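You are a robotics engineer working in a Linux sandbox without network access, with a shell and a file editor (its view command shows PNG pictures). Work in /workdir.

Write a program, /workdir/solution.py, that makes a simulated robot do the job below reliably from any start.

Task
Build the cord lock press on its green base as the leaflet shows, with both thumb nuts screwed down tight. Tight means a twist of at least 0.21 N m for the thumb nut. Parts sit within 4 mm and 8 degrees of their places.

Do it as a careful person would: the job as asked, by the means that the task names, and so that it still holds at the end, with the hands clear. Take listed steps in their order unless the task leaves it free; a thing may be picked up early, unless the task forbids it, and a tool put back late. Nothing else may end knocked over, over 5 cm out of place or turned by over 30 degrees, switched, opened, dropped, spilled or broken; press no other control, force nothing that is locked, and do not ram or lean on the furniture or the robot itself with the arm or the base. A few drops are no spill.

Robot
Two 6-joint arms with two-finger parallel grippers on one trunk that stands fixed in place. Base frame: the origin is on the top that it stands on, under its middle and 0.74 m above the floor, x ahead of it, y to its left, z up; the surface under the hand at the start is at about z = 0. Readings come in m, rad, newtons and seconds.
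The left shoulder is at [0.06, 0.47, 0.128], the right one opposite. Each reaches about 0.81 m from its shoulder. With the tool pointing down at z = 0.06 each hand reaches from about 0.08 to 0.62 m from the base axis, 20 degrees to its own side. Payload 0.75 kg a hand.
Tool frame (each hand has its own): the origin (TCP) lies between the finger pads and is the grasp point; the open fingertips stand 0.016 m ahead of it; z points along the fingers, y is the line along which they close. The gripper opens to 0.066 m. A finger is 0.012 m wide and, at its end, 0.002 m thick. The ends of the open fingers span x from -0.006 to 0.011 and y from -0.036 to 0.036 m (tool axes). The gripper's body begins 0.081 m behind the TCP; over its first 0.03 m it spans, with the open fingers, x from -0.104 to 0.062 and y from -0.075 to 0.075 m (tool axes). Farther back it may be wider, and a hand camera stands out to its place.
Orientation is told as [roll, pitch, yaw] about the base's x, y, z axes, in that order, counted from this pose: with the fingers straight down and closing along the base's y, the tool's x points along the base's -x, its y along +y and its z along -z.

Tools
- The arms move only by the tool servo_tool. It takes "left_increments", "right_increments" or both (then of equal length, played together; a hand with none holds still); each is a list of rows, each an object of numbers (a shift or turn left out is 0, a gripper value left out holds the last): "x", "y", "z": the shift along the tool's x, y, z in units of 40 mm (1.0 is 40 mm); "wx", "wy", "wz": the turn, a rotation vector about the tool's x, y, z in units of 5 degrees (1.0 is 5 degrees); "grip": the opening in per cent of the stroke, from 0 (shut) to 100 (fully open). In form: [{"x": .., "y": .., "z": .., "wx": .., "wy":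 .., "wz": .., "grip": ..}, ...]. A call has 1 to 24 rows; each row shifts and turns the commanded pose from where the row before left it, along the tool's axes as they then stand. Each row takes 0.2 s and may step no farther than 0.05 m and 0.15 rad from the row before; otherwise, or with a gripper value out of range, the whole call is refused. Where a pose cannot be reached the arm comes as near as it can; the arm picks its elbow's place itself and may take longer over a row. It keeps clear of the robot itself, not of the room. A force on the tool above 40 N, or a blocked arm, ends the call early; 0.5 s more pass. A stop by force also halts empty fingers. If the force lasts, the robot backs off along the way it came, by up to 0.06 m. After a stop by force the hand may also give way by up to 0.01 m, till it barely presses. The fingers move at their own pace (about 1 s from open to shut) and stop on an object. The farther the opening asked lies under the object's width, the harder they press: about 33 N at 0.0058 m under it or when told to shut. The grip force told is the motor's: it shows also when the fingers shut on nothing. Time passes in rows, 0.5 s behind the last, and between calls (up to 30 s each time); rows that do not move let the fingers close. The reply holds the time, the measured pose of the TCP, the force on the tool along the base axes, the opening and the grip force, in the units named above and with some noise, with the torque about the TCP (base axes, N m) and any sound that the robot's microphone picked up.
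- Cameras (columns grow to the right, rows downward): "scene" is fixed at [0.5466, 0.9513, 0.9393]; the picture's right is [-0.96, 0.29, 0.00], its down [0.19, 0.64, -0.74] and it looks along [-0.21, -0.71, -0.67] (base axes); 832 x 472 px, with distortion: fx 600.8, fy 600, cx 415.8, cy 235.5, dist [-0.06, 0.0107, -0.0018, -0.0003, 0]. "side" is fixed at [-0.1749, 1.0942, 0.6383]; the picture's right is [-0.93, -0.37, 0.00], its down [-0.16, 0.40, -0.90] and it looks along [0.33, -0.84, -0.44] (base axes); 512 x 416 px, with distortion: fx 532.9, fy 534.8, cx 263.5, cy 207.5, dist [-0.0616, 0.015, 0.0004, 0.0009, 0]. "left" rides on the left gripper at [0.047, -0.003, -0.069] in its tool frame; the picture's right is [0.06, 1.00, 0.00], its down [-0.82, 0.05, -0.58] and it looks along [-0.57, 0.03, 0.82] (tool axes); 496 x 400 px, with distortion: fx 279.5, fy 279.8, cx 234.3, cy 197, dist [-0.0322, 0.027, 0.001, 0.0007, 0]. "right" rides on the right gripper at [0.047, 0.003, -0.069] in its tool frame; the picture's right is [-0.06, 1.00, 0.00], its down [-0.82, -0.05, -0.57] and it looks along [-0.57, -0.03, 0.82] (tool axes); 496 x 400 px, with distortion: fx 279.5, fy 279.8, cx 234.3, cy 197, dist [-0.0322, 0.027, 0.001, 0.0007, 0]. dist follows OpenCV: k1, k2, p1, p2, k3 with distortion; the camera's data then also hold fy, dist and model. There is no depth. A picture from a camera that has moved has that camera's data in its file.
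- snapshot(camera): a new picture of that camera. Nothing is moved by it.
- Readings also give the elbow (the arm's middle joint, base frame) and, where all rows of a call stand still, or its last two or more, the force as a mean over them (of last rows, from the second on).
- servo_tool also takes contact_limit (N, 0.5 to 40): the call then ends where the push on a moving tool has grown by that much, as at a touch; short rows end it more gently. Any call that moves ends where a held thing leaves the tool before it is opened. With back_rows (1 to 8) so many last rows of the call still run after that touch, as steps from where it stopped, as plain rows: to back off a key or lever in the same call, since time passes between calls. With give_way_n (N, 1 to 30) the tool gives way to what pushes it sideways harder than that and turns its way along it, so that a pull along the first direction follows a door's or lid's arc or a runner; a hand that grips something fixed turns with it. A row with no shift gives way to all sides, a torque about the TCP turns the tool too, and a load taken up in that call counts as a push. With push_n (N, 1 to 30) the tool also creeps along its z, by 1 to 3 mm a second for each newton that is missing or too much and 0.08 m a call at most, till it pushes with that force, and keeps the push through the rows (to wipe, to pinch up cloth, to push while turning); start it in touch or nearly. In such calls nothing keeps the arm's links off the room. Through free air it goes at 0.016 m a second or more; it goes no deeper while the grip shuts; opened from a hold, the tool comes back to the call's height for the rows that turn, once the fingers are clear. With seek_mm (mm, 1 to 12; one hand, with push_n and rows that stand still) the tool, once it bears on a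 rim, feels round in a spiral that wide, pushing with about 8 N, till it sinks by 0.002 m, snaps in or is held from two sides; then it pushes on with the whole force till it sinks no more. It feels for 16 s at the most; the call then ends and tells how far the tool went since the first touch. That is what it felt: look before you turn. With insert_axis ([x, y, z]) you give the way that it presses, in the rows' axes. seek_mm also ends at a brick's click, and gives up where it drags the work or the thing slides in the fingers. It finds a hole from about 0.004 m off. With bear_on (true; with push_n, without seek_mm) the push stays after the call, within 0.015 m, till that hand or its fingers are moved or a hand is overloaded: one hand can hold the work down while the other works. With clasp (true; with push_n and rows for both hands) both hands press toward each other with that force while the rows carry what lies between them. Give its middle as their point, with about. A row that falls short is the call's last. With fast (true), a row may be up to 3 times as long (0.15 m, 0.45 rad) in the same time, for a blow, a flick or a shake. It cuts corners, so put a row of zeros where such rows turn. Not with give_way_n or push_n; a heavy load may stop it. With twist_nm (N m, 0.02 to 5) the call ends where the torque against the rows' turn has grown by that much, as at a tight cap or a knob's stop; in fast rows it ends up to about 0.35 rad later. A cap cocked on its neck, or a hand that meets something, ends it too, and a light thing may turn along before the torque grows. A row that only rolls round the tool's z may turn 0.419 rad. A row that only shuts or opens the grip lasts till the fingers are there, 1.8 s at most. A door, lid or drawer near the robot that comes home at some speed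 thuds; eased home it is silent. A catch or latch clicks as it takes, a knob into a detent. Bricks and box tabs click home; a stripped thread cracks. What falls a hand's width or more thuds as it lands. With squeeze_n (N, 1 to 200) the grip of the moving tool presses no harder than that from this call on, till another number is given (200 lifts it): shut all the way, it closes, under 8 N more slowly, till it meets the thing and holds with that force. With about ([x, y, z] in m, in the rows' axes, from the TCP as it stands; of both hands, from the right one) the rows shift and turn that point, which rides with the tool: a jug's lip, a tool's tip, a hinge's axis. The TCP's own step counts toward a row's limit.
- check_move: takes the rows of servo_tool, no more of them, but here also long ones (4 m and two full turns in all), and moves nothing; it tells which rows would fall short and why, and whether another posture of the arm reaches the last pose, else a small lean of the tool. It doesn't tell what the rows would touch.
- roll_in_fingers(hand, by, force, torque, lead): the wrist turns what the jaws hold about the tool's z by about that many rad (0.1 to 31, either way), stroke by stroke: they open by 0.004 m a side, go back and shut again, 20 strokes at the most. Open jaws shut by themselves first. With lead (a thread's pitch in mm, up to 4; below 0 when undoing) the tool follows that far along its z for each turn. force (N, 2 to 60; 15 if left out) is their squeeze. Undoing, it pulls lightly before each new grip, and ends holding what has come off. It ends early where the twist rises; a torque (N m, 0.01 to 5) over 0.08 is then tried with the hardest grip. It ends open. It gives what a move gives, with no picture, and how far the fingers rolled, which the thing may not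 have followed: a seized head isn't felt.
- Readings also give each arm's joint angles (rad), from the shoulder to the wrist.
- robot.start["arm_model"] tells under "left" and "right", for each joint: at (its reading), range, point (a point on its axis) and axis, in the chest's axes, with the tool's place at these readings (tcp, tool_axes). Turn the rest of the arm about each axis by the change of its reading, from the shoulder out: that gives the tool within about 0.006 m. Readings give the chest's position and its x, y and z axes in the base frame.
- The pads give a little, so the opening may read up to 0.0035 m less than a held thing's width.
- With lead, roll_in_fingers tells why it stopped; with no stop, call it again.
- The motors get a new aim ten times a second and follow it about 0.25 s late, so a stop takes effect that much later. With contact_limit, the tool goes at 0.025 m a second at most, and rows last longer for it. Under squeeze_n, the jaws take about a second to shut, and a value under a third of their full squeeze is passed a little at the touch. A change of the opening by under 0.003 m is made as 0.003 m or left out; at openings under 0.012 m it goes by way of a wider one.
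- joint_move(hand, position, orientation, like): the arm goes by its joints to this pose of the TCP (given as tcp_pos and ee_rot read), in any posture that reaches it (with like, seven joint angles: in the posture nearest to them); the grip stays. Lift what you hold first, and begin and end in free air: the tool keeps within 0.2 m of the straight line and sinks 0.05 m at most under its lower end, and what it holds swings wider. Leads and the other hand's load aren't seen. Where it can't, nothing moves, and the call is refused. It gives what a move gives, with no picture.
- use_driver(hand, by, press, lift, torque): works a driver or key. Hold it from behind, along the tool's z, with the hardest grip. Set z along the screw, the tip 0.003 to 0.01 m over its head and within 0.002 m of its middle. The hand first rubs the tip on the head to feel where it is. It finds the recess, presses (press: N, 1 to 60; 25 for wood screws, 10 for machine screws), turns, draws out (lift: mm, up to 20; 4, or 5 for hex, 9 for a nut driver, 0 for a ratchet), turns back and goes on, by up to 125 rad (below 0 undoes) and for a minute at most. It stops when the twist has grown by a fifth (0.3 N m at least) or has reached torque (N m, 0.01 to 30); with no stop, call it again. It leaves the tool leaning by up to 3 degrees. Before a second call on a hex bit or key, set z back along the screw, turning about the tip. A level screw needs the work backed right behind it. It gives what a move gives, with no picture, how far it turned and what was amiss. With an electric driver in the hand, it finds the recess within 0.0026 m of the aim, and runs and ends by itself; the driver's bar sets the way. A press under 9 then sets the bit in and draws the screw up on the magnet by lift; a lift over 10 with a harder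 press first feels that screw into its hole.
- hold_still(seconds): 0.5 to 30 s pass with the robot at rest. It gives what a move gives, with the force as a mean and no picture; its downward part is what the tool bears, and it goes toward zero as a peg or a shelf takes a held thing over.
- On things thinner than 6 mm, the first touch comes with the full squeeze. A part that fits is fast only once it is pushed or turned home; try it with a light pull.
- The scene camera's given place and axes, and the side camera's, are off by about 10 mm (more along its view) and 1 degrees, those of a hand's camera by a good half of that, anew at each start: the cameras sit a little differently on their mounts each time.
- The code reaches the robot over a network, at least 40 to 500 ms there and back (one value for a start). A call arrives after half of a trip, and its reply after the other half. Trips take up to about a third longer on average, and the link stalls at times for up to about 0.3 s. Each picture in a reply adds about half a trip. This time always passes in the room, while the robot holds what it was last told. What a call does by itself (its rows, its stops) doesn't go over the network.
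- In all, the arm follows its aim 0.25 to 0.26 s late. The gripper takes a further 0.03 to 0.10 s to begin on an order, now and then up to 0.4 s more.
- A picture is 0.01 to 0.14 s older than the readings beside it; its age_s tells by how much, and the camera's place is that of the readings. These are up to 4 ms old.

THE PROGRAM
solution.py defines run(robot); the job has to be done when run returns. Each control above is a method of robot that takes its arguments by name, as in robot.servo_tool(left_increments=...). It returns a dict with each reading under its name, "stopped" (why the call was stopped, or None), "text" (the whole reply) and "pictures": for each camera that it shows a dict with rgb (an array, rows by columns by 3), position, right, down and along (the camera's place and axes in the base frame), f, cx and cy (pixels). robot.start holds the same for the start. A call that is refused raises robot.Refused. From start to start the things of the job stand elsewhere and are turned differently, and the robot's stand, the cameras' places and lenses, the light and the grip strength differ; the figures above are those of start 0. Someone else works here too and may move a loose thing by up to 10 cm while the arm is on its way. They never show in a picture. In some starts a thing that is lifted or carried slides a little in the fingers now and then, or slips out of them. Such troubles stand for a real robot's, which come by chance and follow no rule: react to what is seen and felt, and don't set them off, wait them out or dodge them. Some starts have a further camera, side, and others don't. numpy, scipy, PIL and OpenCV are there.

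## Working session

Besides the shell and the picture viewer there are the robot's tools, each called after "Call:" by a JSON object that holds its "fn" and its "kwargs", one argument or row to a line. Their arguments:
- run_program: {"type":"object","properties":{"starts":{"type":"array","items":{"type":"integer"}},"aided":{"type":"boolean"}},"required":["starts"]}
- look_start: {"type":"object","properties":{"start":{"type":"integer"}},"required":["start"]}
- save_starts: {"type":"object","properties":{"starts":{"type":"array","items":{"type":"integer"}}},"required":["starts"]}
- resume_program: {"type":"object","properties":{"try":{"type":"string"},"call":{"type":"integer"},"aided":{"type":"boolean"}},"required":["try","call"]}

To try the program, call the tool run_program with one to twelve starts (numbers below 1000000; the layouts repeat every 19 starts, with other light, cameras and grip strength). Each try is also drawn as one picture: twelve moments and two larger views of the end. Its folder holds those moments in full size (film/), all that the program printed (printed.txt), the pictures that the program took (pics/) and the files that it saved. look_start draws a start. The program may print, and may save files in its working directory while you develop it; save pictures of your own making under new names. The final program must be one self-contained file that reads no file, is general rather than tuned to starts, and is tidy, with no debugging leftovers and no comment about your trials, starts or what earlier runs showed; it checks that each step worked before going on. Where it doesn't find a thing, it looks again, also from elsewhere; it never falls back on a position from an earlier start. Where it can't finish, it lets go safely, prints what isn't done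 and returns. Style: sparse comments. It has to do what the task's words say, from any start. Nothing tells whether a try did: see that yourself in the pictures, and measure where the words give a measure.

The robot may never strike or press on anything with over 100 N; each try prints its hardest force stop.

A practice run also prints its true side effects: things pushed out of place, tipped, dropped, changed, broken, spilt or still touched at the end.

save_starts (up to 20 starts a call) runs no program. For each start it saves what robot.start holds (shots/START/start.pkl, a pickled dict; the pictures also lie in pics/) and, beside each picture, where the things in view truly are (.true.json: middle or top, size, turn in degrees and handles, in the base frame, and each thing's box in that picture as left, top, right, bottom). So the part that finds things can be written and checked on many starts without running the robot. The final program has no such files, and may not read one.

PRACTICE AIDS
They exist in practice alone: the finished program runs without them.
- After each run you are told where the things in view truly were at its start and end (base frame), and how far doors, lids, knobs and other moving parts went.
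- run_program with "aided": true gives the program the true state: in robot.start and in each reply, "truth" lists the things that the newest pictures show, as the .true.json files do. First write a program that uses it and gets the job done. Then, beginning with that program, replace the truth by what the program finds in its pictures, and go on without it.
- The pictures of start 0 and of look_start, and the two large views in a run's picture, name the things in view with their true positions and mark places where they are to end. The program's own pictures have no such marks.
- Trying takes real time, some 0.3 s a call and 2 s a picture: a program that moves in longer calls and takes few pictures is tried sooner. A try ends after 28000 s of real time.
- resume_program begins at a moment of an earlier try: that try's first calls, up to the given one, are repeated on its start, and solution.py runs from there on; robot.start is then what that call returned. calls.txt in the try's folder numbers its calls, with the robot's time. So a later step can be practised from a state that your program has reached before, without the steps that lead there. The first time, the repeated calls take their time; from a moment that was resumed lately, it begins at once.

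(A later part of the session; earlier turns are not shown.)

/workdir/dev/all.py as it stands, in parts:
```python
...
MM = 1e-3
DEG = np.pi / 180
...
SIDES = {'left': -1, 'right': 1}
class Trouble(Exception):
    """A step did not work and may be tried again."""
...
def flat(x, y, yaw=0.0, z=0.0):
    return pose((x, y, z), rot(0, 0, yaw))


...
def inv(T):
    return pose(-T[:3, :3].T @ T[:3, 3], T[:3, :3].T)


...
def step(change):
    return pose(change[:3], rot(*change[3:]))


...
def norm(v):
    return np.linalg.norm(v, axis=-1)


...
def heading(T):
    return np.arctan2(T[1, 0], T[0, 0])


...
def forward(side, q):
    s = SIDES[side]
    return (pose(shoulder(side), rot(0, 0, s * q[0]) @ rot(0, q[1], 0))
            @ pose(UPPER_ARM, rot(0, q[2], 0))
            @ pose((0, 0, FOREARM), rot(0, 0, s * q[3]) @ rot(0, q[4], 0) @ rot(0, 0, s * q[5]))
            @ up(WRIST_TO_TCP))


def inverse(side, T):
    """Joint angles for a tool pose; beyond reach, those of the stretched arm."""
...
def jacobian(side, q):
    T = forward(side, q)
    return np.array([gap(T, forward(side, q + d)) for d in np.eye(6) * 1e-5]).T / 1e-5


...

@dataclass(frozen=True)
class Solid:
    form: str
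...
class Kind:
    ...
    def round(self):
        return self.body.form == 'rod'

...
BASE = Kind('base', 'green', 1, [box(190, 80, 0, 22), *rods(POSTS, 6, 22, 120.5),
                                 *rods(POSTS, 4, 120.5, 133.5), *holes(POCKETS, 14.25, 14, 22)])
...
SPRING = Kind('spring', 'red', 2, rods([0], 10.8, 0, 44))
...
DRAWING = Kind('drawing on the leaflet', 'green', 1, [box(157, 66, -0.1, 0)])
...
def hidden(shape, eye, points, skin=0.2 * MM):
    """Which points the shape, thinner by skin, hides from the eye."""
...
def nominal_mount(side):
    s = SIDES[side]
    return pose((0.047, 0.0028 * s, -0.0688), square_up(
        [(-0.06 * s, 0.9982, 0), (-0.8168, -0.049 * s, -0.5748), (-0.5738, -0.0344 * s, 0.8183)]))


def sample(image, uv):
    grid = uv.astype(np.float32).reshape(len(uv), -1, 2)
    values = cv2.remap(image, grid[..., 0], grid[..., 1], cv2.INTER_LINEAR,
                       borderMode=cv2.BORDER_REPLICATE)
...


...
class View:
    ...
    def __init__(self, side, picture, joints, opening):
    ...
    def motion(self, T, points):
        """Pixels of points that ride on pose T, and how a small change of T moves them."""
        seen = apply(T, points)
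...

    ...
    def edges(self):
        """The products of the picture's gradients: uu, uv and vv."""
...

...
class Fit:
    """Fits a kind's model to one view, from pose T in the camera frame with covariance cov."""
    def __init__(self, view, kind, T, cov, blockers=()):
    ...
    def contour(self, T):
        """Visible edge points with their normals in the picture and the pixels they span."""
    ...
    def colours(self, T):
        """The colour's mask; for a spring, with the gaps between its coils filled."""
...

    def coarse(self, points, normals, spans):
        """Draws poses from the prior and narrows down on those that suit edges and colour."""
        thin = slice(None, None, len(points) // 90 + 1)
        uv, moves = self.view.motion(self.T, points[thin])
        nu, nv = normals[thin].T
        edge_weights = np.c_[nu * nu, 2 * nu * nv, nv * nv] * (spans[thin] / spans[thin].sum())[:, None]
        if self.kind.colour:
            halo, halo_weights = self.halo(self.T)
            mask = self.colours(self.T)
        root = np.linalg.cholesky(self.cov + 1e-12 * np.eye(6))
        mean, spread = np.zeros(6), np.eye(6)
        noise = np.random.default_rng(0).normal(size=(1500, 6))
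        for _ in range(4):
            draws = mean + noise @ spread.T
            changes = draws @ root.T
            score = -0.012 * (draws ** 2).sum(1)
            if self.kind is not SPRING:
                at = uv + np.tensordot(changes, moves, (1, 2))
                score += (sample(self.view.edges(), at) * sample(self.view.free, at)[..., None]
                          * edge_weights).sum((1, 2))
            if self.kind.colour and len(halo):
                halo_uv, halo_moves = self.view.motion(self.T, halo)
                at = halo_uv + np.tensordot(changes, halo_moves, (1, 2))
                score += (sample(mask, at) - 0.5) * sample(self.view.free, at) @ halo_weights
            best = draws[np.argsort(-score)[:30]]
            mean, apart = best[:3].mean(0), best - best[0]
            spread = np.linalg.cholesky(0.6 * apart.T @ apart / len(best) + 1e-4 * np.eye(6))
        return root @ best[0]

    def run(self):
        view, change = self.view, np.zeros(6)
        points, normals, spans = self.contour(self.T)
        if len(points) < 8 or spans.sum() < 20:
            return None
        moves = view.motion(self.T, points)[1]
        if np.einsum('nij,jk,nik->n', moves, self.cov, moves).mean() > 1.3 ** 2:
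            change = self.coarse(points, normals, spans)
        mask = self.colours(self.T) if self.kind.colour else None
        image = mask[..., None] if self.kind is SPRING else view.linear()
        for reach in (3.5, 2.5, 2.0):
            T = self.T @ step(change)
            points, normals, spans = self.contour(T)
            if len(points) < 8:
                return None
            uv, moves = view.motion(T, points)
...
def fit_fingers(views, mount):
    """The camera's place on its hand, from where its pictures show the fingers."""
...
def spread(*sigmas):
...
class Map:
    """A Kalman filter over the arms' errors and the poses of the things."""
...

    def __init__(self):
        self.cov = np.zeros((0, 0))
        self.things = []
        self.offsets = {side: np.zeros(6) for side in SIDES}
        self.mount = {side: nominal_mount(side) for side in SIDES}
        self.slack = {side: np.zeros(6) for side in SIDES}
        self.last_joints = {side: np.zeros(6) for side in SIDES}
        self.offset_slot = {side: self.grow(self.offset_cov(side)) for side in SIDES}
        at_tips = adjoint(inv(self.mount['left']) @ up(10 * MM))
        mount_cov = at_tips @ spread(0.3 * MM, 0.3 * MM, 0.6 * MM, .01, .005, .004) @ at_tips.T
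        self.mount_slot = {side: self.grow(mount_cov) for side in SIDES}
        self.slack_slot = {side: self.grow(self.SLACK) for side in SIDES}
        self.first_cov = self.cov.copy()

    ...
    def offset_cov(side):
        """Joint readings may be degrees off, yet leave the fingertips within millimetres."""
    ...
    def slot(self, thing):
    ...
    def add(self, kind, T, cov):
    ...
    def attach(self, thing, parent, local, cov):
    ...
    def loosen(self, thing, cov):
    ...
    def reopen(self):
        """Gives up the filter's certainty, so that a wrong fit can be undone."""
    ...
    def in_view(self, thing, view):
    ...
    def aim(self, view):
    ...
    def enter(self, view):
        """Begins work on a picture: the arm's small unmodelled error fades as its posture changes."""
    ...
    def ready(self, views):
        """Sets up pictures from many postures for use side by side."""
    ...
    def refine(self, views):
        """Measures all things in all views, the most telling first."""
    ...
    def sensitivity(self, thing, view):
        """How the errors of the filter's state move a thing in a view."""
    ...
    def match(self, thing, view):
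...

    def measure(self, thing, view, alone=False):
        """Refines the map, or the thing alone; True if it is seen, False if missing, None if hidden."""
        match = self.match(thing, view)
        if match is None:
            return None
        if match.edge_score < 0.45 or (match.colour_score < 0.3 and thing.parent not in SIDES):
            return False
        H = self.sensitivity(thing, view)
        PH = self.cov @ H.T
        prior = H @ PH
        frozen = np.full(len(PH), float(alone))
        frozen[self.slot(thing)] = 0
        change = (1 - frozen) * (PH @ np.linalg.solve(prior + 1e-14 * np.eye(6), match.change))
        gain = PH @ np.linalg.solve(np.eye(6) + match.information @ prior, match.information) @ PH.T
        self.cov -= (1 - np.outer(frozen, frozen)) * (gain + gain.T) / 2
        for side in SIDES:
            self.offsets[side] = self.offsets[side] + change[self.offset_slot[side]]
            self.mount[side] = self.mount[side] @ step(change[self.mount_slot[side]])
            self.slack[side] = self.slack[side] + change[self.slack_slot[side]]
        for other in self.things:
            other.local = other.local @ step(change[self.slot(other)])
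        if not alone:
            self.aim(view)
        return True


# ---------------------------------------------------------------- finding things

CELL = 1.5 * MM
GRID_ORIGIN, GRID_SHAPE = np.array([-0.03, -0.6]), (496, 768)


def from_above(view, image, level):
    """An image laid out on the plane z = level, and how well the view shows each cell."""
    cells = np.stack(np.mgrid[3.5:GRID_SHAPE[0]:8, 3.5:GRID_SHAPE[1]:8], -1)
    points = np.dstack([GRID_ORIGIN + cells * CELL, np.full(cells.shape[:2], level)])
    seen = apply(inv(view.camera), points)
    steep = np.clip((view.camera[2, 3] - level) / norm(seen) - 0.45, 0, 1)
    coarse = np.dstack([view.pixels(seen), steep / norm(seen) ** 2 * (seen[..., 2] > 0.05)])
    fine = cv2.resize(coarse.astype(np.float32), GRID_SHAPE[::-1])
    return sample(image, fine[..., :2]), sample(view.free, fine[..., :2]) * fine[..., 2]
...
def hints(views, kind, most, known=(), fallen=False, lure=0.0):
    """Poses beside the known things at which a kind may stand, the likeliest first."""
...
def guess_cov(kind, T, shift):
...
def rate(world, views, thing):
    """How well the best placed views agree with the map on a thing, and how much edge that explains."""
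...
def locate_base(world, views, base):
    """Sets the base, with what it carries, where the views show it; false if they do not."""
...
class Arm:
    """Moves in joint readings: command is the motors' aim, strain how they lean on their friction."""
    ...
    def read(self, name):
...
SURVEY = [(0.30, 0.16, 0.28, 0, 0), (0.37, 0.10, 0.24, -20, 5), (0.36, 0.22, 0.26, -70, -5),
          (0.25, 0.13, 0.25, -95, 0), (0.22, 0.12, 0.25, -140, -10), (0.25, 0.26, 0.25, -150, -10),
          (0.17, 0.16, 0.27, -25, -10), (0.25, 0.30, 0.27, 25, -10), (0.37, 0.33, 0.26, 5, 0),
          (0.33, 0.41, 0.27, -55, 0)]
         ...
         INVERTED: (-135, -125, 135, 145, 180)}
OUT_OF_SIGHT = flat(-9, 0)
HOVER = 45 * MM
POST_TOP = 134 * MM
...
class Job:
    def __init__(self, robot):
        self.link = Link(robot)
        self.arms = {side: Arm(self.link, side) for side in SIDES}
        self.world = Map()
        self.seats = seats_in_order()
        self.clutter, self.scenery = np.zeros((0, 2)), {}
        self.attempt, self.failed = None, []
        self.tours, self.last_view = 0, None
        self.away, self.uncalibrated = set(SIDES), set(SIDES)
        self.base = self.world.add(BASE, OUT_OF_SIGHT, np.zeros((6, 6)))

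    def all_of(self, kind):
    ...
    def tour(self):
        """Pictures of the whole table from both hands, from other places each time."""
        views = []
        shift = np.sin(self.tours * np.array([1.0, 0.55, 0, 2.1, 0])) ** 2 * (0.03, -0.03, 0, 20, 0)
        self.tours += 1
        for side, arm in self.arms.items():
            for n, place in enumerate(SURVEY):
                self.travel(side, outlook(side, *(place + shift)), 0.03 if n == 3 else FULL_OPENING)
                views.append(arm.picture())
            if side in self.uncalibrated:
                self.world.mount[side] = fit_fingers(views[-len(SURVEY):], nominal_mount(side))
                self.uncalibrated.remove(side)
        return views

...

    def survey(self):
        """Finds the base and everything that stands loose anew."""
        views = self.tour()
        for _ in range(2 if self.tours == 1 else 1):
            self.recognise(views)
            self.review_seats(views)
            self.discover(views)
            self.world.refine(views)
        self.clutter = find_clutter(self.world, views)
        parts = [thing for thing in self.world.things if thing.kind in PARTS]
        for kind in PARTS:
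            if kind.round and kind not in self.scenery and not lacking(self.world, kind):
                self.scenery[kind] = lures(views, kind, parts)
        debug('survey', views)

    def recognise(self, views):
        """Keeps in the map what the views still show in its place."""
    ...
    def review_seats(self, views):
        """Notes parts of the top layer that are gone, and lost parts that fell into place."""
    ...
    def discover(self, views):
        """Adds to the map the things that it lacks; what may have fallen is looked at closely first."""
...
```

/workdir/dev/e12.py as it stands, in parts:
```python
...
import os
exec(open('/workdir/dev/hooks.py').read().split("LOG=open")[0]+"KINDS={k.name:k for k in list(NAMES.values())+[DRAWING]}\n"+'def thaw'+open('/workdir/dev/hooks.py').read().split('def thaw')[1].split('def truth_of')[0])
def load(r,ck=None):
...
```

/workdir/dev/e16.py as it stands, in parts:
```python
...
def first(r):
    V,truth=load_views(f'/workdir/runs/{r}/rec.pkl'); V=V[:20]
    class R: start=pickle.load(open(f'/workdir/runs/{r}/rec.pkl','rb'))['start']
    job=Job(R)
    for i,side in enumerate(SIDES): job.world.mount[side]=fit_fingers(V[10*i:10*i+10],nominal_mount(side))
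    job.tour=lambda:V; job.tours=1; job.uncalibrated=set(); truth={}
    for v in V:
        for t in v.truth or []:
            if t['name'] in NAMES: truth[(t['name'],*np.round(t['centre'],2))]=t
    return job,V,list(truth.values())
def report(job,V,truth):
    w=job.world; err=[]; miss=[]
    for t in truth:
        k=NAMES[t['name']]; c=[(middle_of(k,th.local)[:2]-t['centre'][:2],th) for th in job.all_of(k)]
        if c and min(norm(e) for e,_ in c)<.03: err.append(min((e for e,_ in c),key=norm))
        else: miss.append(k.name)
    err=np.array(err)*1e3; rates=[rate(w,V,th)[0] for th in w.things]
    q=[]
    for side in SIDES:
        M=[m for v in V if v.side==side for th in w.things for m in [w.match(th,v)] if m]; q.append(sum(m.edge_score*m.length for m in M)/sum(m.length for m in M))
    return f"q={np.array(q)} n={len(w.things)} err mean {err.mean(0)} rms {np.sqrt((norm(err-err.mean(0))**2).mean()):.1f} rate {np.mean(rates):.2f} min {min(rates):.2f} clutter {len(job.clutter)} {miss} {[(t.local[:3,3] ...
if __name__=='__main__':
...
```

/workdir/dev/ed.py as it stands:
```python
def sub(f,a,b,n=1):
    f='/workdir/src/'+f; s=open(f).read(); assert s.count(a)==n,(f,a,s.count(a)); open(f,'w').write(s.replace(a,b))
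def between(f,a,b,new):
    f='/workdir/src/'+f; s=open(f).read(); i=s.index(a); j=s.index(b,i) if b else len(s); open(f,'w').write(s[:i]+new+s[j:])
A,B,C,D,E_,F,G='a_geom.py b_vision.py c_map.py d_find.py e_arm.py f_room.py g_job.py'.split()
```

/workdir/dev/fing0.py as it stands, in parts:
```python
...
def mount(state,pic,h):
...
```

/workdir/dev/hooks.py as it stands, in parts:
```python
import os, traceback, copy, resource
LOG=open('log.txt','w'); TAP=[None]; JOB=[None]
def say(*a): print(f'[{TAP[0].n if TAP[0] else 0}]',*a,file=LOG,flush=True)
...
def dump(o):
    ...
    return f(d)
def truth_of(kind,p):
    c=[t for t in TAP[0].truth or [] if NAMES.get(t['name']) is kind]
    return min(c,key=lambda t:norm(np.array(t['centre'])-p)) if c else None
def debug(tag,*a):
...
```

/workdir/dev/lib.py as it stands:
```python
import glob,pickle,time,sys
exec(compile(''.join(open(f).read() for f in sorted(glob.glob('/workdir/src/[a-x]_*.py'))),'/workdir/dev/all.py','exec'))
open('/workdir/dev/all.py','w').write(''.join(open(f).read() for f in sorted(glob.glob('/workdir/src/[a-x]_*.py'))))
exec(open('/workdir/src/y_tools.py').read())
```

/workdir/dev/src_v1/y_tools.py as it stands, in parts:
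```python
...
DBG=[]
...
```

View /tmp/v28.png

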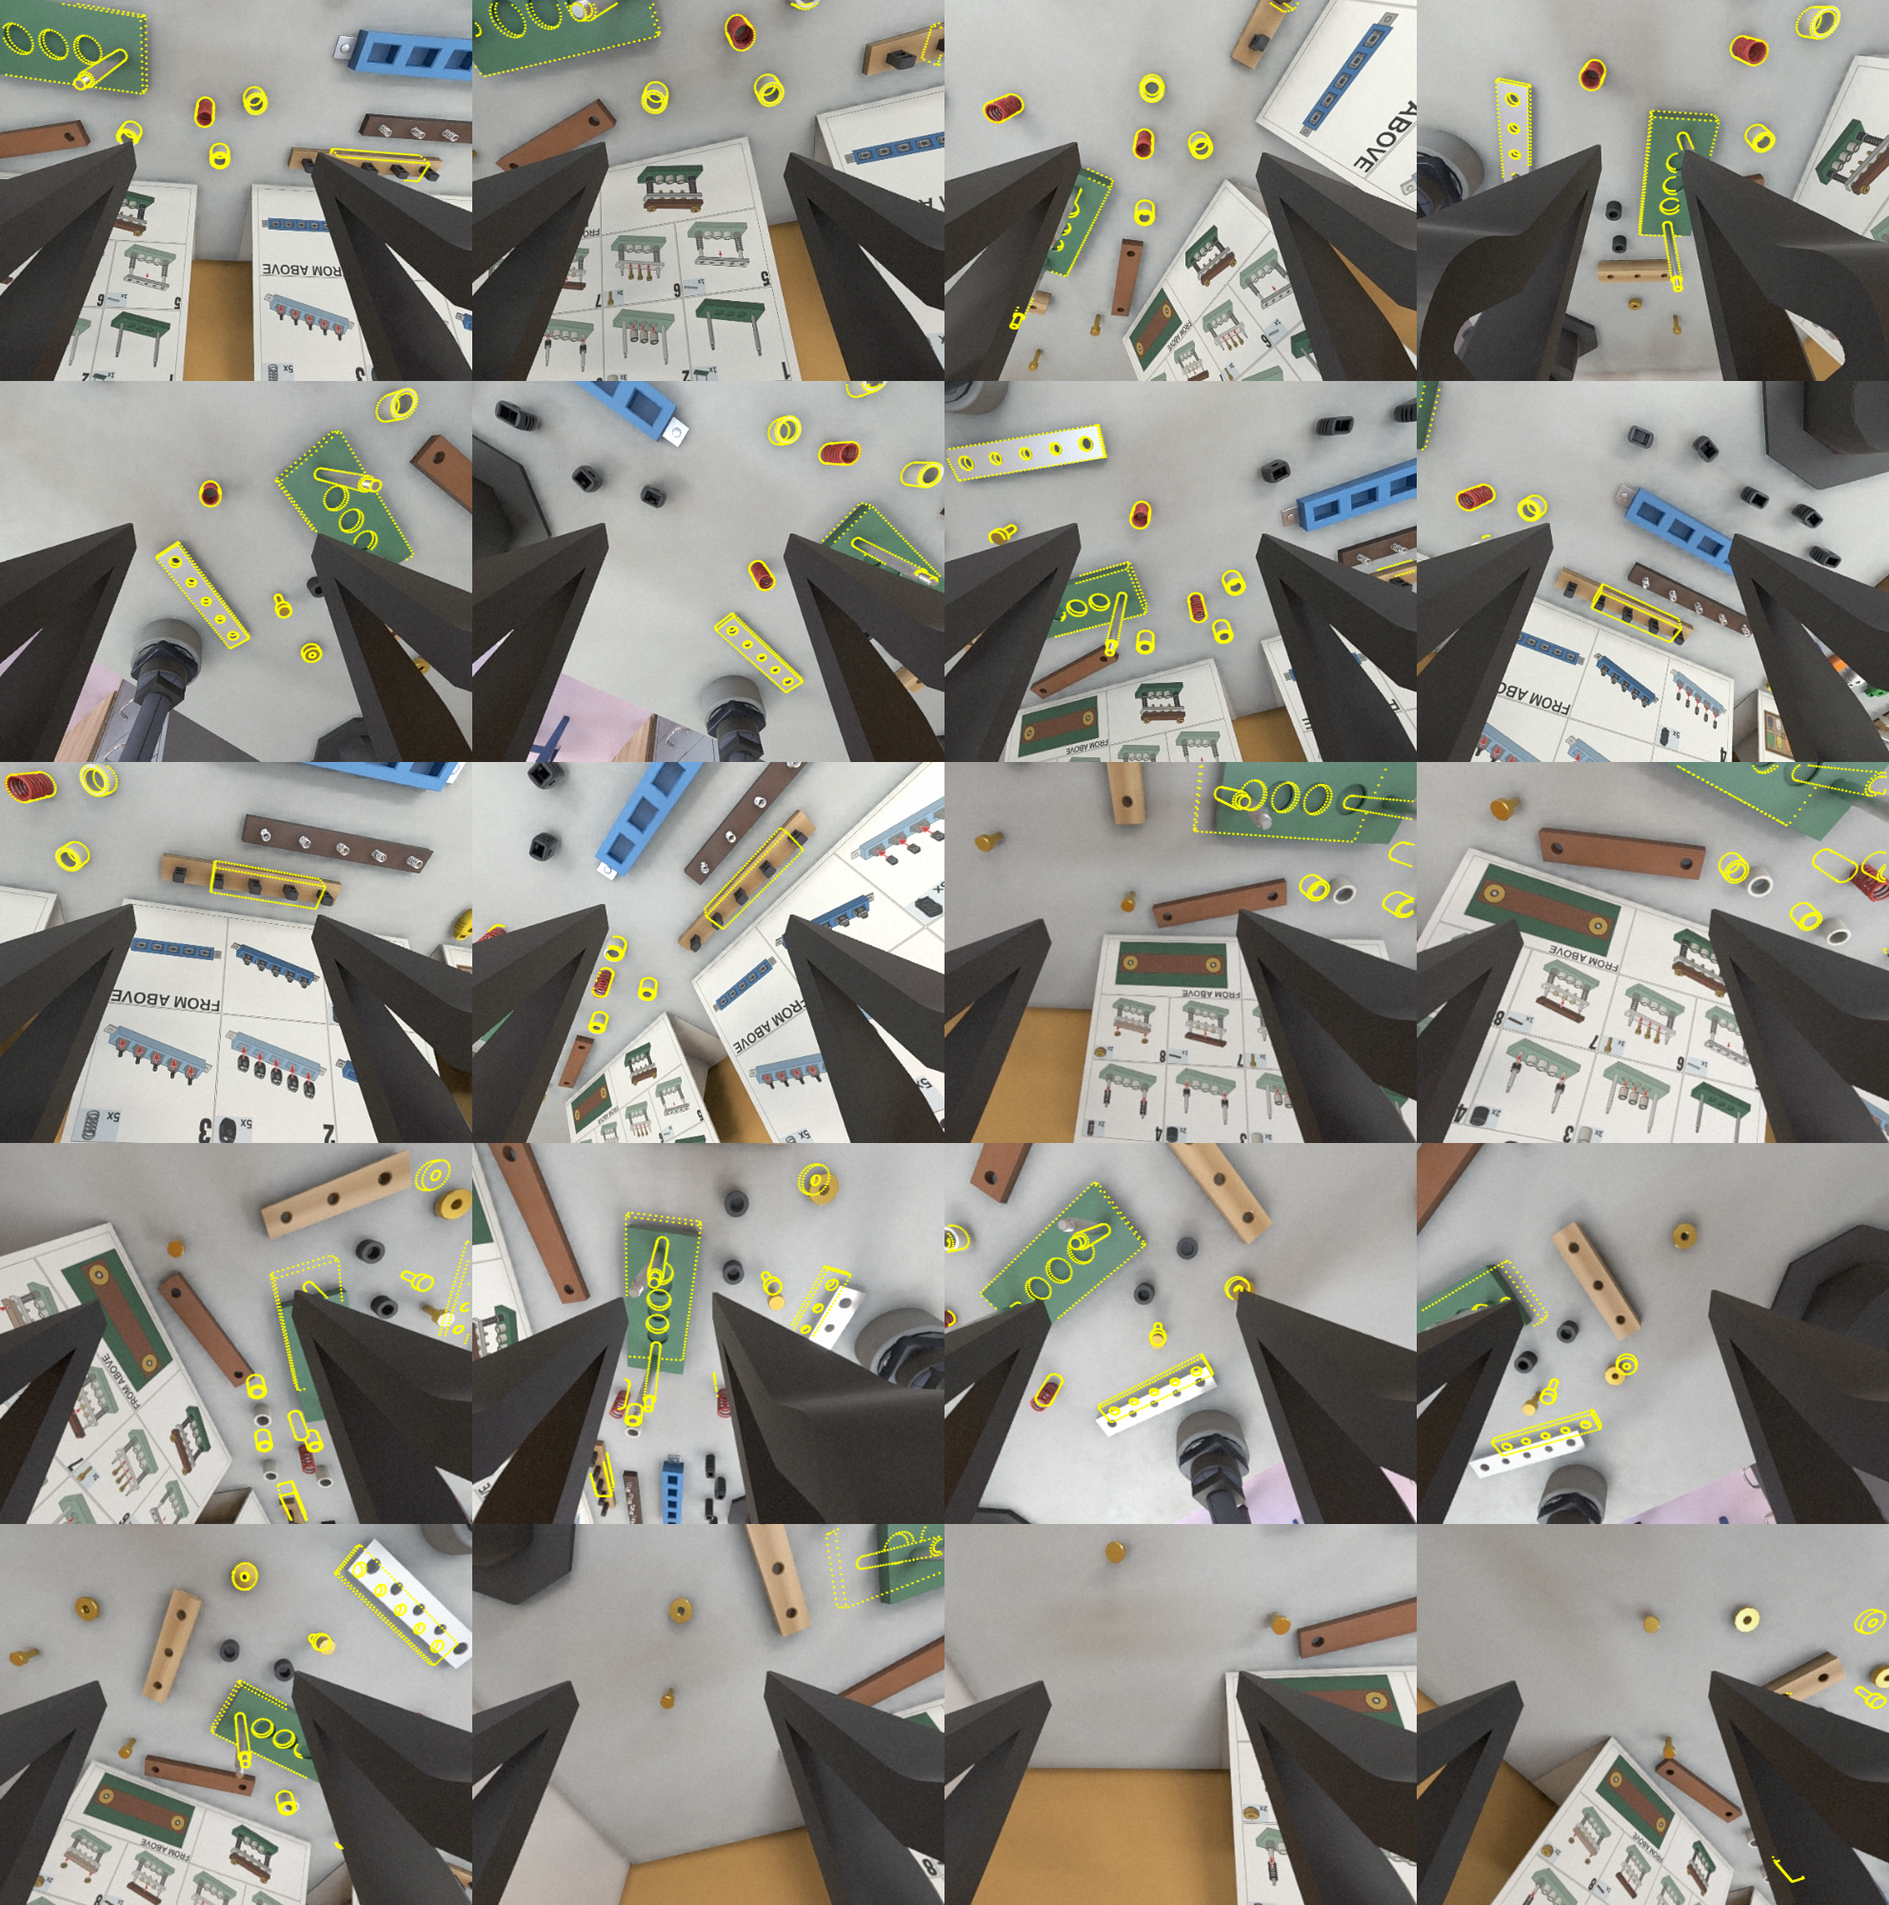

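```bash
cd /workdir/dev && export OMP_NUM_THREADS=1 && cat > e20.py <<'EOF'
from e16 import *
r=sys.argv[1]; job,V,truth=first(r); w=job.world
w.ready(V); locate_base(w,V,job.base); print(job.base.local[:3,3],heading(job.base.local)/DEG,[ (t['centre'],t['yaw']) for t in truth if t['name']=='press base'])
M=[w.match(job.base,v) for v in V]
for i,m in enumerate(M):
    if m: print(i,'len %.0f edge %.2f col %.2f'%(m.length,m.edge_score,m.colour_score),m.change*1e3)
order=sorted([i for i in range(20) if M[i]],key=lambda i:-M[i].length*M[i].edge_score**2*max(M[i].colour_score,0))
for i in order:
    w.enter(V[i]); m=w.match(job.base,V[i]); s=w.measure(job.base,V[i]); print(i,s,m and '%.2f %.2f'%(m.edge_score,m.colour_score),w.offsets['left']/DEG,w.offsets['right']/DEG,job.base.local[:2,3]*1e3)
EOF
python e20.py 021_start28; python - <<'EOF'
import sys; sys.argv=['x']
exec(open('/workdir/dev/lib.py').read())
import glob
exec(open('/workdir/dev/hooks.py').read().split('def truth_of')[0].replace("open('log.txt','w')","None"))
for r in sorted(glob.glob('/workdir/runs/02[01]_*')):
    f=max(glob.glob(r+'/ck/*.pkl'),key=lambda f:int(f.split('/')[-1][:-4])); d=pickle.load(open(f,'rb'))['d']['world']['d']
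    print(r[-11:],d['offsets']['left']/DEG,d['offsets']['right']/DEG)
print(np.sqrt(np.diag(Map.offset_cov('left')))/DEG)
EOF
```

```text
[ 0.29 -0.02  0.  ] 74.99999999999999 [([0.31, -0.026, 0.067], 86.0)]
0 len 1114 edge 0.83 col 0.90 [-11.46 -10.67   2.55  27.65  26.72 162.05]
1 len 710 edge 0.85 col 1.00 [ -7.07 -11.92   2.13  32.94  23.65 165.32]
2 len 410 edge 0.72 col 1.00 [-10.62 -10.75   5.74   9.91  22.1  165.37]
3 len 920 edge 0.73 col 1.00 [ -2.54  -9.77   1.28  22.72  26.79 169.58]
4 len 1017 edge 0.74 col 0.87 [  0.63  -8.89  -1.36   3.68  10.92 166.46]
5 len 416 edge 0.94 col 0.87 [ -8.22  -8.51  -1.07  25.2   27.32 165.91]
6 len 691 edge 0.87 col 0.93 [-12.44  -9.91  -5.09  25.44  20.34 160.32]
7 len 169 edge 0.46 col 0.99 [-11.05 -11.69  12.34  -4.06  36.67  24.33]
10 len 1089 edge 0.71 col 0.93 [ 17.59   4.65  17.85 -22.12 -60.09 181.19]
11 len 539 edge 0.75 col 1.00 [ 13.35   2.    13.77  14.03 -63.57 183.67]
12 len 384 edge 0.69 col 0.96 [ 16.77   1.28   9.73 -49.94 -51.95 172.89]
13 len 1139 edge 0.59 col 0.90 [  3.71   7.41   7.56 -25.35 -12.54 153.77]
14 len 1006 edge 0.83 col 0.90 [ -5.27   8.89  -8.06 -25.85  17.64 169.89]
15 len 337 edge 0.57 col 0.97 [ -1.4    0.33  -2.2  -47.3    8.47 160.68]
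16 len 702 edge 0.65 col 0.94 [ 10.21   9.69  -1.39  -7.38 -12.09 160.73]
17 len 310 edge 0.84 col 1.00 [ 33.53 -10.75  27.39  -3.24 -86.98 127.25]
0 True 0.83 0.90 [ 1.01 -0.27  0.16 -2.27 -0.14 -4.73] [0. 0. 0. 0. 0. 0.] [287.52 -22.99]
14 True 0.83 0.90 [ 1.48 -0.32  0.21 -2.24 -0.14 -3.56] [-1.18 -0.43 -0.86  0.87  1.02  3.79] [286.83 -25.07]
1 True 0.83 1.00 [ 2.52 -0.85  0.88 -2.25 -0.01  0.3 ] [-2.12 -0.87 -0.34  0.67  0.63  0.12] [287.95 -26.32]
10 False 0.38 0.64 [ 2.52 -0.85  0.88 -2.25 -0.01  0.3 ] [-2.12 -0.87 -0.34  0.67  0.63  0.12] [287.95 -26.32]
4 True 0.82 0.87 [ 2.47 -0.78  0.71 -1.7  -0.29  0.38] [-2.33 -1.15 -0.02  0.69  0.7  -0.25] [288.23 -28.67]
3 True 0.82 0.98 [ 2.57 -0.8   0.77 -1.72 -0.33  0.48] [-2.31 -1.23  0.07  0.71  0.75 -0.24] [287.79 -29.27]
6 True 0.88 0.93 [ 2.69 -0.83  0.79 -1.74 -0.29  0.84] [-2.38 -1.31  0.16  0.71  0.73 -0.55] [287.66 -29.65]
13 False 0.39 0.77 [ 2.69 -0.83  0.79 -1.74 -0.29  0.84] [-2.38 -1.31  0.16  0.71  0.73 -0.55] [287.66 -29.65]
5 True 0.96 0.86 [ 2.68 -0.44  0.21 -1.83 -0.09  1.24] [-2.8  -1.4   0.27  0.64  0.63 -1.39] [289.7  -30.58]
11 True 0.57 0.82 [ 3.71 -0.41  0.13 -1.82 -0.04  1.15] [-1.8  -1.96  0.84  1.78  1.65  0.99] [280.73 -35.17]
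16 True 0.50 0.92 [ 4.04 -0.49  0.22 -1.82 -0.02  1.05] [-0.95 -1.79  0.64  1.29  2.36  2.21] [277.38 -36.07]
17 False 0.28 0.29 [ 4.04 -0.49  0.22 -1.82 -0.02  1.05] [-0.95 -1.79  0.64  1.29  2.36  2.21] [277.38 -36.07]
2 True 0.78 1.00 [ 4.07 -0.39  0.16 -1.83 -0.11  1.08] [-1.02 -1.88  0.76  1.28  2.37  2.15] [277.5  -36.84]
12 False 0.34 0.41 [ 4.07 -0.39  0.16 -1.83 -0.11  1.08] [-1.02 -1.88  0.76  1.28  2.37  2.15] [277.5  -36.84]
15 False 0.37 0.67 [ 4.07 -0.39  0.16 -1.83 -0.11  1.08] [-1.02 -1.88  0.76  1.28  2.37  2.15] [277.5  -36.84]
7 True 0.85 1.00 [ 4.2  -0.43  0.24 -1.89 -0.1   1.24] [-1.   -1.93  0.82  1.29  2.38  2.12] [277.16 -37.08]
020_start19 [ 0.57  0.12  0.06 -1.48 -0.41 -0.91] [-0.57 -0.04 -0.16  1.1   0.86 -0.05]
020_start20 [-0.43  0.19 -0.37 -0.58  2.56 -1.22] [ 1.04  0.27 -0.46 -1.35 -0.32  0.69]
020_start22 [-0.36 -0.29  0.74  2.62 -0.58 -0.28] [-0.61 -0.48  0.53  0.04  2.4   0.17]
020_start23 [ 1.35  0.08  0.21 -1.29  0.36  3.64] [ 2.71 -0.51  0.88 -4.83 -0.46  3.9 ]
020_start24 [-2.01 -0.61  0.31  6.14 -0.81 -1.36] [-1.31 -0.42  0.58  2.65 -0.73  0.2 ]
020_start25 [ 0.9   0.41 -0.06 -2.65  0.16 -1.19] [ 0.33  0.17 -0.2  -0.84  0.13 -0.13]
021_start26 [ 0.57  0.5  -0.79 -2.35  1.94 -1.79] [ 1.33  0.44 -0.42 -3.27  0.5   3.92]
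021_start27 [-0.94 -0.49  0.21  1.91  0.8   5.29] [-0.02 -0.12 -0.08 -0.06  0.74  3.02]
021_start28 [ 1.21  0.6  -1.06 -1.83 -0.16  2.03] [ 1.6   0.1   0.3  -5.75  0.6   0.62]
021_start29 [ 0.72 -0.08  0.74 -3.02  2.12  1.84] [-0.73 -0.32  0.61  5.06 -0.88  1.39]
021_start30 [ 0.22  0.1  -0.46  1.28 -1.08  0.84] [-0.05 -0.16  0.25 -1.81  0.57 -1.64]
021_start31 [ 0.14 -0.01 -0.    0.85  1.33  2.52] [-0.19 -0.07 -0.12 -0.18  2.35  1.26]
021_start32 [ 1.78  0.36 -0.22 -3.66 -0.5   0.72] [-0.93  0.13 -0.29  1.13  2.11  3.55]
021_start33 [-0.17  0.22 -0.47  1.97 -0.93  1.02] [-1.1   0.05 -0.33  0.74  2.13  2.1 ]
[1.38 0.87 0.93 2.88 1.44 2.86]
```

```bash
cd /workdir && cp -r src dev/src_v2 && cd dev && export OMP_NUM_THREADS=1 && cat > _p.py <<'EOF'
from ed import *
sub(B,"""@dataclass
class Match:""",'''def narrow(cov, score, rounds=4):
    """The change that scores best: draws from a prior, then again and again around the best draws."""
    n = len(cov)
    root = np.linalg.cholesky(cov + 1e-12 * np.eye(n))
    mean, scatter = np.zeros(n), np.eye(n)
    noise = np.vstack([mean, np.random.default_rng(0).normal(size=(1500, n))])
    for _ in range(rounds):
        draws = mean + noise @ scatter.T
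        top = draws[np.argsort(0.012 * (draws ** 2).sum(1) - score(draws @ root.T))[:5 * n]]
        mean, apart = top[:3].mean(0), top - top[0]
        scatter = np.linalg.cholesky(0.6 * apart.T @ apart / len(top) + 1e-4 * np.eye(n))
    return root @ top[0]


@dataclass
class Match:''')
between(B,"    def coarse(self","    def run(self",'''    def scorer(self):
        """A function that rates many changes of the pose at once, by edges and colour."""
        view = self.view
        points, normals, spans = self.contour(self.T)
        thin = slice(None, None, len(points) // 90 + 1)
        nu, nv = normals[thin].T
        edge_weights = np.c_[nu * nu, 2 * nu * nv, nv * nv] * (spans[thin] / spans[thin].sum())[:, None]
        terms = [] if self.kind is SPRING else [(view.edges(), points[thin], edge_weights)]
        if self.kind.colour:
            halo, halo_weights = self.halo(self.T)
            terms.append((self.colours(self.T)[..., None] - 0.5, halo, halo_weights[:, None]))
        terms = [(image * view.free[..., None], *view.motion(self.T, points), weights)
                 for image, points, weights in terms if len(points)]

        def score(changes):
            return sum(np.tensordot(sample(image, uv + np.tensordot(changes, moves, (1, 2))), weights)
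                       for image, uv, moves, weights in terms)

        return score

''')
sub(B,"change = self.coarse(points, normals, spans)","change = narrow(self.cov, self.scorer())")
between(C,"    def measure(self",None,'''    def measure(self, thing, view, alone=False):
        """Refines the map, or the thing alone; True if it is seen, False if missing, None if hidden."""
        match = self.match(thing, view)
        if match is None:
            return None
        if match.edge_score < 0.45 or (match.colour_score < 0.3 and thing.parent not in SIDES):
            return False
        frozen = np.full(len(self.cov), float(alone))
        frozen[self.slot(thing)] = 0
        self.update(self.sensitivity(thing, view), match.change, match.information, frozen)
        if not alone:
            self.aim(view)
        return True

    def align(self, thing, views):
        """Searches widely for one arm's errors and a thing's pose, by all of that arm's views at once."""
        chosen = np.eye(len(self.cov))[np.r_[self.offset_slot[views[0].side], self.slot(thing)]]
        for trust in (0.0, 0.02, 1.0):
            self.ready(views)
            fits = [(Fit(view, thing.kind, self.in_view(thing, view), None), self.sensitivity(thing, view) @ chosen.T)
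                    for view in views]
            terms = [(fit.scorer(), H, min(fit.contour(fit.T)[2].sum() / 700, 1)) for fit, H in fits
                     if len(fit.contour(fit.T)[0]) > 30]
            change = narrow(chosen @ self.cov @ chosen.T,
                            lambda changes: sum(share * score(changes @ H.T) for score, H, share in terms), 6)
            sureness = np.linalg.inv(spread(*np.repeat([6 * MM, 0.04], 3)))
            self.update(chosen, change, trust * sum(share * H.T @ sureness @ H for _, H, share in terms))

    def update(self, H, change, information, frozen=np.zeros(1)):
        """Takes in a change of what H picks out of the state, and the information behind it."""
        PH, one = self.cov @ H.T, np.eye(len(H))
        prior = H @ PH
        change = (1 - frozen) * (PH @ np.linalg.solve(prior + 1e-14 * one, change))
        gain = PH @ np.linalg.solve(one + information @ prior, information) @ PH.T
        self.cov -= (1 - np.outer(frozen, frozen)) * (gain + gain.T) / 2
        for side in SIDES:
            self.offsets[side] = self.offsets[side] + change[self.offset_slot[side]]
            self.mount[side] = self.mount[side] @ step(change[self.mount_slot[side]])
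            self.slack[side] = self.slack[side] + change[self.slack_slot[side]]
        for thing in self.things:
            thing.local = thing.local @ step(change[self.slot(thing)])


''')
EOF
python _p.py
cat > e21.py <<'EOF'
from e16 import *
def quality(w,V,th):
    q=[]
    for side in SIDES:
        M=[m for v in V if v.side==side for m in [w.match(th,v)] if m]; q.append(sum(m.edge_score*m.length for m in M)/sum(m.length for m in M))
    return np.array(q)
def old(w,V,base):
    locate_base(w,V,base); w.refine(V); w.reopen(); w.refine(V)
def new(w,V,base):
    locate_base(w,V,base); w.loosen(base,guess_cov(BASE,base.local,12*MM))
    for side in ('right','left'):
        own=[v for v in V if v.side==side]; w.align(base,own); w.refine(own)
    w.reopen(); w.refine(V)
if __name__=='__main__':
  rng=np.random.default_rng(1)
  for r in sys.argv[2:]:
    job,V,truth=first(r); mount=dict(job.world.mount); J=[v.joints for v in V]; out=[]; t0=time.time()
    tb=[t for t in truth if t['name']=='press base'][0]
    for k in range(3):
        d={s:rng.multivariate_normal(np.zeros(6),Map.offset_cov(s))*(k>0)*.8 for s in SIDES}
        for v,j in zip(V,J): v.joints=j+d[v.side]
        for f in [globals()[n] for n in sys.argv[1].split(',')]:
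            w=Map(); w.mount=dict(mount); base=w.add(BASE,OUT_OF_SIGHT,np.zeros((6,6))); w.ready(V); f(w,V,base)
            q=quality(w,V,base); out.append(f"{f.__name__} {q} {norm(base.local[:2,3]-tb['centre'][:2])*1e3:3.0f}{'!' if q.min()<.62 else ' '}")
    print(r,' | '.join(out),'%.0fs'%(time.time()-t0),flush=True)
EOF
echo -n " 021_start26 021_start27 021_start28 021_start29 021_start30 021_start31 021_start32 021_start33" >> surveys.txt; tr '\n' ' ' < surveys.txt > s && mv s surveys.txt
python e21.py old,new 021_start28 020_start23 021_start29 020_start24
```

```text
Traceback (most recent call last):
  File "/workdir/dev/e21.py", line 24, in <module>
    q=quality(w,V,base); out.append(f"{f.__name__} {q} {norm(base.local[:2,3]-tb['centre'][:2])*1e3:3.0f}{'!' if q.min()<.62 else ' '}")
  File "/workdir/dev/e21.py", line 5, in quality
    M=[m for v in V if v.side==side for m in [w.match(th,v)] if m]; q.append(sum(m.edge_score*m.length for m in M)/sum(m.length for m in M))
                                                                             ~~~~~~~~~~~~~~~~~~~~~~~~~~~~~~~~~~~~~^~~~~~~~~~~~~~~~~~~~~~~~~
ZeroDivisionError: division by zero
```

```bash
cd /workdir/dev && export OMP_NUM_THREADS=1 && sed -i 's|/sum(m.length for m in M))|/(1e-9+sum(m.length for m in M)))|' e21.py && python - <<'EOF'
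s=open('e21.py').read()
s=s.replace("""    locate_base(w,V,base); w.loosen(base,guess_cov(BASE,base.local,12*MM))""","""    T=hints(V,BASE,1)[0]; w.attach(base,None,T,guess_cov(BASE,T,14*MM))""")
open('e21.py','w').write(s)
EOF
python e21.py old,new 021_start28 020_start23 021_start29 020_start24
```

```text
021_start28 old [0.84 0.6 ]  22! | new [0.84 0.9 ]   4  | old [0.84 0.51]  40! | new [0.84 0.9 ]   5  | old [0. 0.] 9310! | new [0.84 0.9 ]   4  30s
020_start23 old [0.9  0.85]   3  | new [0.9  0.86]   2  | old [0.9  0.86]   2  | new [0.9  0.86]   2  | old [0.9  0.85]   2  | new [0.9  0.86]   2  24s
021_start29 old [0.81 0.9 ]   8  | new [0.81 0.9 ]   9  | old [0.8 0.9]   8  | new [0.81 0.9 ]   8  | old [0.8 0.9]   8  | new [0.81 0.9 ]   9  25s
020_start24 old [0.92 0.92]   3  | new [0.92 0.92]   3  | old [0.92 0.92]   3  | new [0.92 0.92]   3  | old [0.92 0.92]   3  | new [0.92 0.92]   3  32s
```

```bash
cd /workdir/dev && export OMP_NUM_THREADS=1 && sed -i 's/(k>0)\*.8/(k>0)*1.1/; s/for k in range(3)/for k in range(4)/' e21.py && L=($(cat surveys.txt)); (python e21.py new ${L[@]:0:15} > /tmp/a.txt 2>&1 &  python e21.py new ${L[@]:15} > /tmp/b.txt 2>&1; wait); cat /tmp/a.txt /tmp/b.txt | sed 's/new //g'
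```

```text
016_start0 [0.84 0.91]   1  | [0.84 0.92]   2  | [0.84 0.91]   2  | [0.84 0.91]   1  25s
016_start1 [0.87 0.86]   3  | [0.87 0.86]   3  | [0.87 0.86]   3  | [0.87 0.86]   3  31s
016_start3 [0.84 0.89]   5  | [0.84 0.89]   5  | [0.83 0.89]   5  | [0.84 0.89]   5  32s
016_start5 [0.88 0.93]   4  | [0.88 0.93]   4  | [0.88 0.93]   4  | [0.88 0.93]   4  23s
016_start6 [0.85 0.89]   1  | [0.85 0.89]   1  | [0.85 0.89]   1  | [0.85 0.89]   1  35s
016_start7 [0.8  0.86]   2  | [0.8  0.87]   1  | [0.8  0.86]   1  | [0.8  0.87]   2  30s
017_start10 [0.85 0.89]   7  | [0.85 0.89]   8  | [0.85 0.89]   7  | [0.85 0.89]   7  18s
017_start11 [0.83 0.91]   4  | [0.83 0.91]   4  | [0.83 0.91]   4  | [0.83 0.91]   4  32s
017_start12 [0.82 0.89]   7  | [0.82 0.89]   7  | [0.82 0.89]   7  | [0.82 0.9 ]   7  32s
017_start13 [0.82 0.9 ]   3  | [0.82 0.9 ]   3  | [0.82 0.9 ]   3  | [0.82 0.9 ]   3  29s
017_start14 [0.78 0.88]   1  | [0.78 0.88]   1  | [0.78 0.88]   1  | [0.78 0.88]   1  27s
017_start15 [0.9  0.86]   5  | [0.9  0.86]   5  | [0.9  0.86]   5  | [0.9  0.86]   5  32s
018_start16 [0.84 0.89]   3  | [0.84 0.89]   3  | [0.84 0.89]   3  | [0.84 0.89]   3  30s
018_start17 [0.84 0.89]   2  | [0.84 0.89]   2  | [0.84 0.89]   2  | [0.84 0.89]   2  25s
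018_start18 [0.84 0.88]   1  | [0.84 0.88]   2  | [0.84 0.88]   2  | [0.84 0.88]   1  25s
018_start21 [0.86 0.87]   4  | [0.86 0.88]   4  | [0.86 0.87]   4  | [0.86 0.87]   4  27s
020_start19 [0.87 0.91]   1  | [0.87 0.9 ]   1  | [0.87 0.91]   1  | [0.87 0.91]   1  33s
020_start20 [0.86 0.86]   4  | [0.86 0.85]   3  | [0.86 0.86]   3  | [0.86 0.85]   3  33s
020_start22 [0.86 0.92]   4  | [0.86 0.92]   4  | [0.86 0.92]   5  | [0.86 0.91]   5  29s
020_start23 [0.9  0.86]   2  | [0.9  0.86]   2  | [0.9  0.86]   2  | [0.9  0.86]   2  17s
020_start24 [0.92 0.92]   3  | [0.92 0.92]   3  | [0.92 0.92]   3  | [0.92 0.92]   3  28s
020_start25 [0.88 0.88]   1  | [0.88 0.88]   1  | [0.88 0.88]   1  | [0.88 0.88]   1  32s
021_start26 [0.87 0.9 ]   2  | [0.87 0.9 ]   2  | [0.87 0.9 ]   2  | [0.87 0.9 ]   2  29s
021_start27 [0.84 0.91]   2  | [0.83 0.91]   2  | [0.84 0.91]   2  | [0.83 0.91]   2  29s
021_start28 [0.84 0.9 ]   4  | [0.84 0.9 ]   5  | [0.84 0.9 ]   5  | [0.83 0.89]   4  27s
021_start29 [0.81 0.9 ]   9  | [0.81 0.9 ]   9  | [0.81 0.9 ]   9  | [0.81 0.9 ]   9  22s
021_start30 [0.86 0.93]   5  | [0.86 0.93]   5  | [0.86 0.93]   5  | [0.86 0.93]   5  31s
021_start31 [0.88 0.85]   7  | [0.88 0.85]   7  | [0.88 0.85]   7  | [0.88 0.85]   7  31s
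021_start32 [0.86 0.92]   3  | [0.86 0.92]   3  | [0.86 0.92]   3  | [0.86 0.92]   3  28s
021_start33 [0.92 0.9 ]   2  | [0.92 0.9 ]   2  | [0.92 0.9 ]   2  | [0.92 0.9 ]   2  27s
```

```bash
cd /workdir/dev && export OMP_NUM_THREADS=1 && cat > _p.py <<'EOF'
from ed import *
sub(C,"""    def __init__(self):
        self.cov = np.zeros((0, 0))""","""    def __init__(self, mounts):
        self.cov = np.zeros((0, 0))""")
sub(C,"self.mount = {side: nominal_mount(side) for side in SIDES}","self.mount = dict(mounts)")
sub(G,"""        self.world = Map()
""","""        self.world, self.base = Map({side: nominal_mount(side) for side in SIDES}), None
""")
sub(G,"""        self.away, self.uncalibrated = set(SIDES), set(SIDES)
        self.base = self.world.add(BASE, OUT_OF_SIGHT, np.zeros((6, 6)))
""","""        self.away = set(SIDES)
""")
sub(G,"""            if side in self.uncalibrated:
                self.world.mount[side] = fit_fingers(views[-len(SURVEY):], nominal_mount(side))
                self.uncalibrated.remove(side)
""","")
sub(G,"OUT_OF_SIGHT = flat(-9, 0)\n","")
sub(G,'''    def survey(self):
        """Finds the base and everything that stands loose anew."""
        views = self.tour()
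        for _ in range(2 if self.tours == 1 else 1):
            self.recognise(views)
            self.review_seats(views)
            self.discover(views)
            self.world.refine(views)
''','''    def calibrate(self, views):
        """Starts the map with the cameras' places on the hands, the arms' errors and the base."""
        own = {side: [view for view in views if view.side == side] for side in ('right', 'left')}
        mounts = {side: fit_fingers(own[side], nominal_mount(side)) for side in SIDES}
        Map(mounts).ready(views)
        for T in hints(views, BASE, 2):
            world = Map(mounts)
            base = world.add(BASE, T, guess_cov(BASE, T, 14 * MM))
            for one_arm in own.values():
                world.align(base, one_arm)
                world.refine(one_arm)
            world.reopen()
            world.refine(views)
            debug('calibrated', [round(float(rate(world, one_arm, base)[0]), 2) for one_arm in own.values()])
            if min(rate(world, one_arm, base)[0] for one_arm in own.values()) > 0.62:
                self.world, self.base = world, base
                return
        raise Trouble('the base was not found')

    def survey(self):
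        """Finds the base and everything that stands loose anew."""
        views = self.tour()
        if self.base is None:
            self.calibrate(views)
            self.discover(views)
            self.world.refine(views)
        self.recognise(views)
        self.review_seats(views)
        self.discover(views)
        self.world.refine(views)
''')
sub(C,'''            terms = [(fit.scorer(), H, min(fit.contour(fit.T)[2].sum() / 700, 1)) for fit, H in fits
                     if len(fit.contour(fit.T)[0]) > 30]
''','''            terms = [(fit.scorer(), H, share) for fit, H in fits
                     if (share := min(fit.contour(fit.T)[2].sum() / 700, 1)) > 0.2]
            if not terms:
                return
''')
s=open('e16.py').read()
s=s.replace("""    for i,side in enumerate(SIDES): job.world.mount[side]=fit_fingers(V[10*i:10*i+10],nominal_mount(side))
""","").replace("job.uncalibrated=set(); ","").replace(""" {[(t.local[:3,3]*1e3,np.arccos(t.local[2,2])//DEG) for t in job.all_of(DRAWING)]}""",""" {len(job.all_of(DRAWING))} {[a[1] for a in DBG if a[0]=='calibrated']}""")
open('e16.py','w').write(s)
EOF
python _p.py; python -V; L=($(cat surveys.txt)); (python e16.py ${L[@]:0:30} > /tmp/a.txt 2>&1 &) 
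cat > e22.py <<'EOF'
from lib import *
def traces(r):
    d=pickle.load(open(f'/workdir/runs/{r}/rec.pkl','rb'))
    class L: state=d['start']
    arms={s:Arm(L,s) for s in SIDES}; out={s:[] for s in SIDES}
    for name,kw,rep in d['log']:
        if name!='servo_tool': continue
        s='left' if 'left_increments' in kw else 'right'; a=arms[s]; T=forward(s,a.command); q0=a.joints; c0=a.command
        for x in kw[s+'_increments']: T=T@step(np.r_[np.array([x['x'],x['y'],x['z']])*.04,np.array([x['wx'],x['wy'],x['wz']])*5*DEG])
        L.state=rep; q=a.joints
        a.command=q if rep['stopped'] else inverse(s,T)
        F=forward(s,q); J=np.kron(np.eye(2),F[:3,:3])@jacobian(s,q); tau=-J.T@np.r_[rep[s+'_contact_force'],rep[s+'_ft_torque']]
        out[s].append(dict(c0=c0,c=a.command,q0=q0,q=q,tau=tau,rows=len(kw[s+'_increments']),w=rep[s+'_width'],F=np.array(rep[s+'_contact_force'])))
    return out
if __name__=='__main__':
  for r in sys.argv[1:]:
    o=traces(r); pickle.dump(o,open(f'/tmp/tr_{r}.pkl','wb'))
    for s in SIDES:
        if len(o[s])<60: continue
        lag=np.array([x['c']-x['q'] for x in o[s]])*1e3; tau=np.array([x['tau'] for x in o[s]])
        print(r,s,len(lag),'lag med',np.median(lag,0),'sd',lag.std(0),'tau sd',tau.std(0),'corr',np.array([np.corrcoef(lag[:,i],tau[:,i])[0,1] for i in range(6)]))
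EOF
python e22.py 021_start26 021_start29 021_start30 021_start32
```

```text
Python 3.13.15
021_start26 left 133 lag med [  2.83 -14.07  -4.82   3.62  -3.45  -2.92] sd [ 4.83 13.4   9.21  4.99  5.49  6.48] tau sd [0.44 1.37 1.85 0.19 1.35 0.07] corr [ 0.33  0.51  0.69 -0.04 -0.05  0.61]
021_start26 right 628 lag med [ -3.1  -17.48  -2.59   3.44   0.19   3.48] sd [ 5.58 11.32 15.43  3.5   8.05 11.56] tau sd [0.35 1.26 1.7  0.16 1.25 0.12] corr [0.39 0.37 0.33 0.14 0.05 0.79]
021_start29 left 359 lag med [ -0.41 -11.43  -5.13   3.98  -2.94  -7.23] sd [ 5.43 13.1   9.72  4.53  6.1   9.01] tau sd [0.32 1.14 1.8  0.14 1.35 0.1 ] corr [0.3  0.37 0.48 0.13 0.09 0.78]
021_start29 right 535 lag med [  0.08 -13.61   0.94  -3.74  -7.08   4.78] sd [ 7.5  14.32 11.02  5.05  7.71  8.22] tau sd [0.48 1.84 1.74 0.24 0.97 0.09] corr [0.66 0.63 0.69 0.26 0.13 0.71]
021_start30 left 64 lag med [  3.43 -14.81  -8.02   2.43  -0.09  -0.37] sd [ 6.65 11.8  10.31  3.85  4.95  6.42] tau sd [0.52 1.13 2.07 0.21 1.41 0.05] corr [0.36 0.31 0.69 0.24 0.14 0.72]
021_start30 right 641 lag med [ -2.04 -13.62  -2.04   3.6   -1.84   3.22] sd [ 4.65 13.81  9.45  3.89  6.14 10.33] tau sd [0.32 1.19 1.73 0.16 1.22 0.11] corr [ 0.43  0.4   0.61 -0.01  0.07  0.76]
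021_start32 left 82 lag med [ -0.87 -12.17  -6.87   4.28  -0.38  -5.43] sd [ 6.12 10.5  10.59  4.8   5.66  7.19] tau sd [0.37 1.16 1.8  0.21 1.1  0.08] corr [0.43 0.39 0.66 0.22 0.15 0.78]
021_start32 right 816 lag med [ -0.43 -10.92  -4.86   0.94   1.02   6.34] sd [ 5.3  15.4   9.2   4.82  5.42 12.72] tau sd [0.36 1.13 1.39 0.18 0.96 0.11] corr [0.48 0.41 0.53 0.14 0.11 0.66]
```

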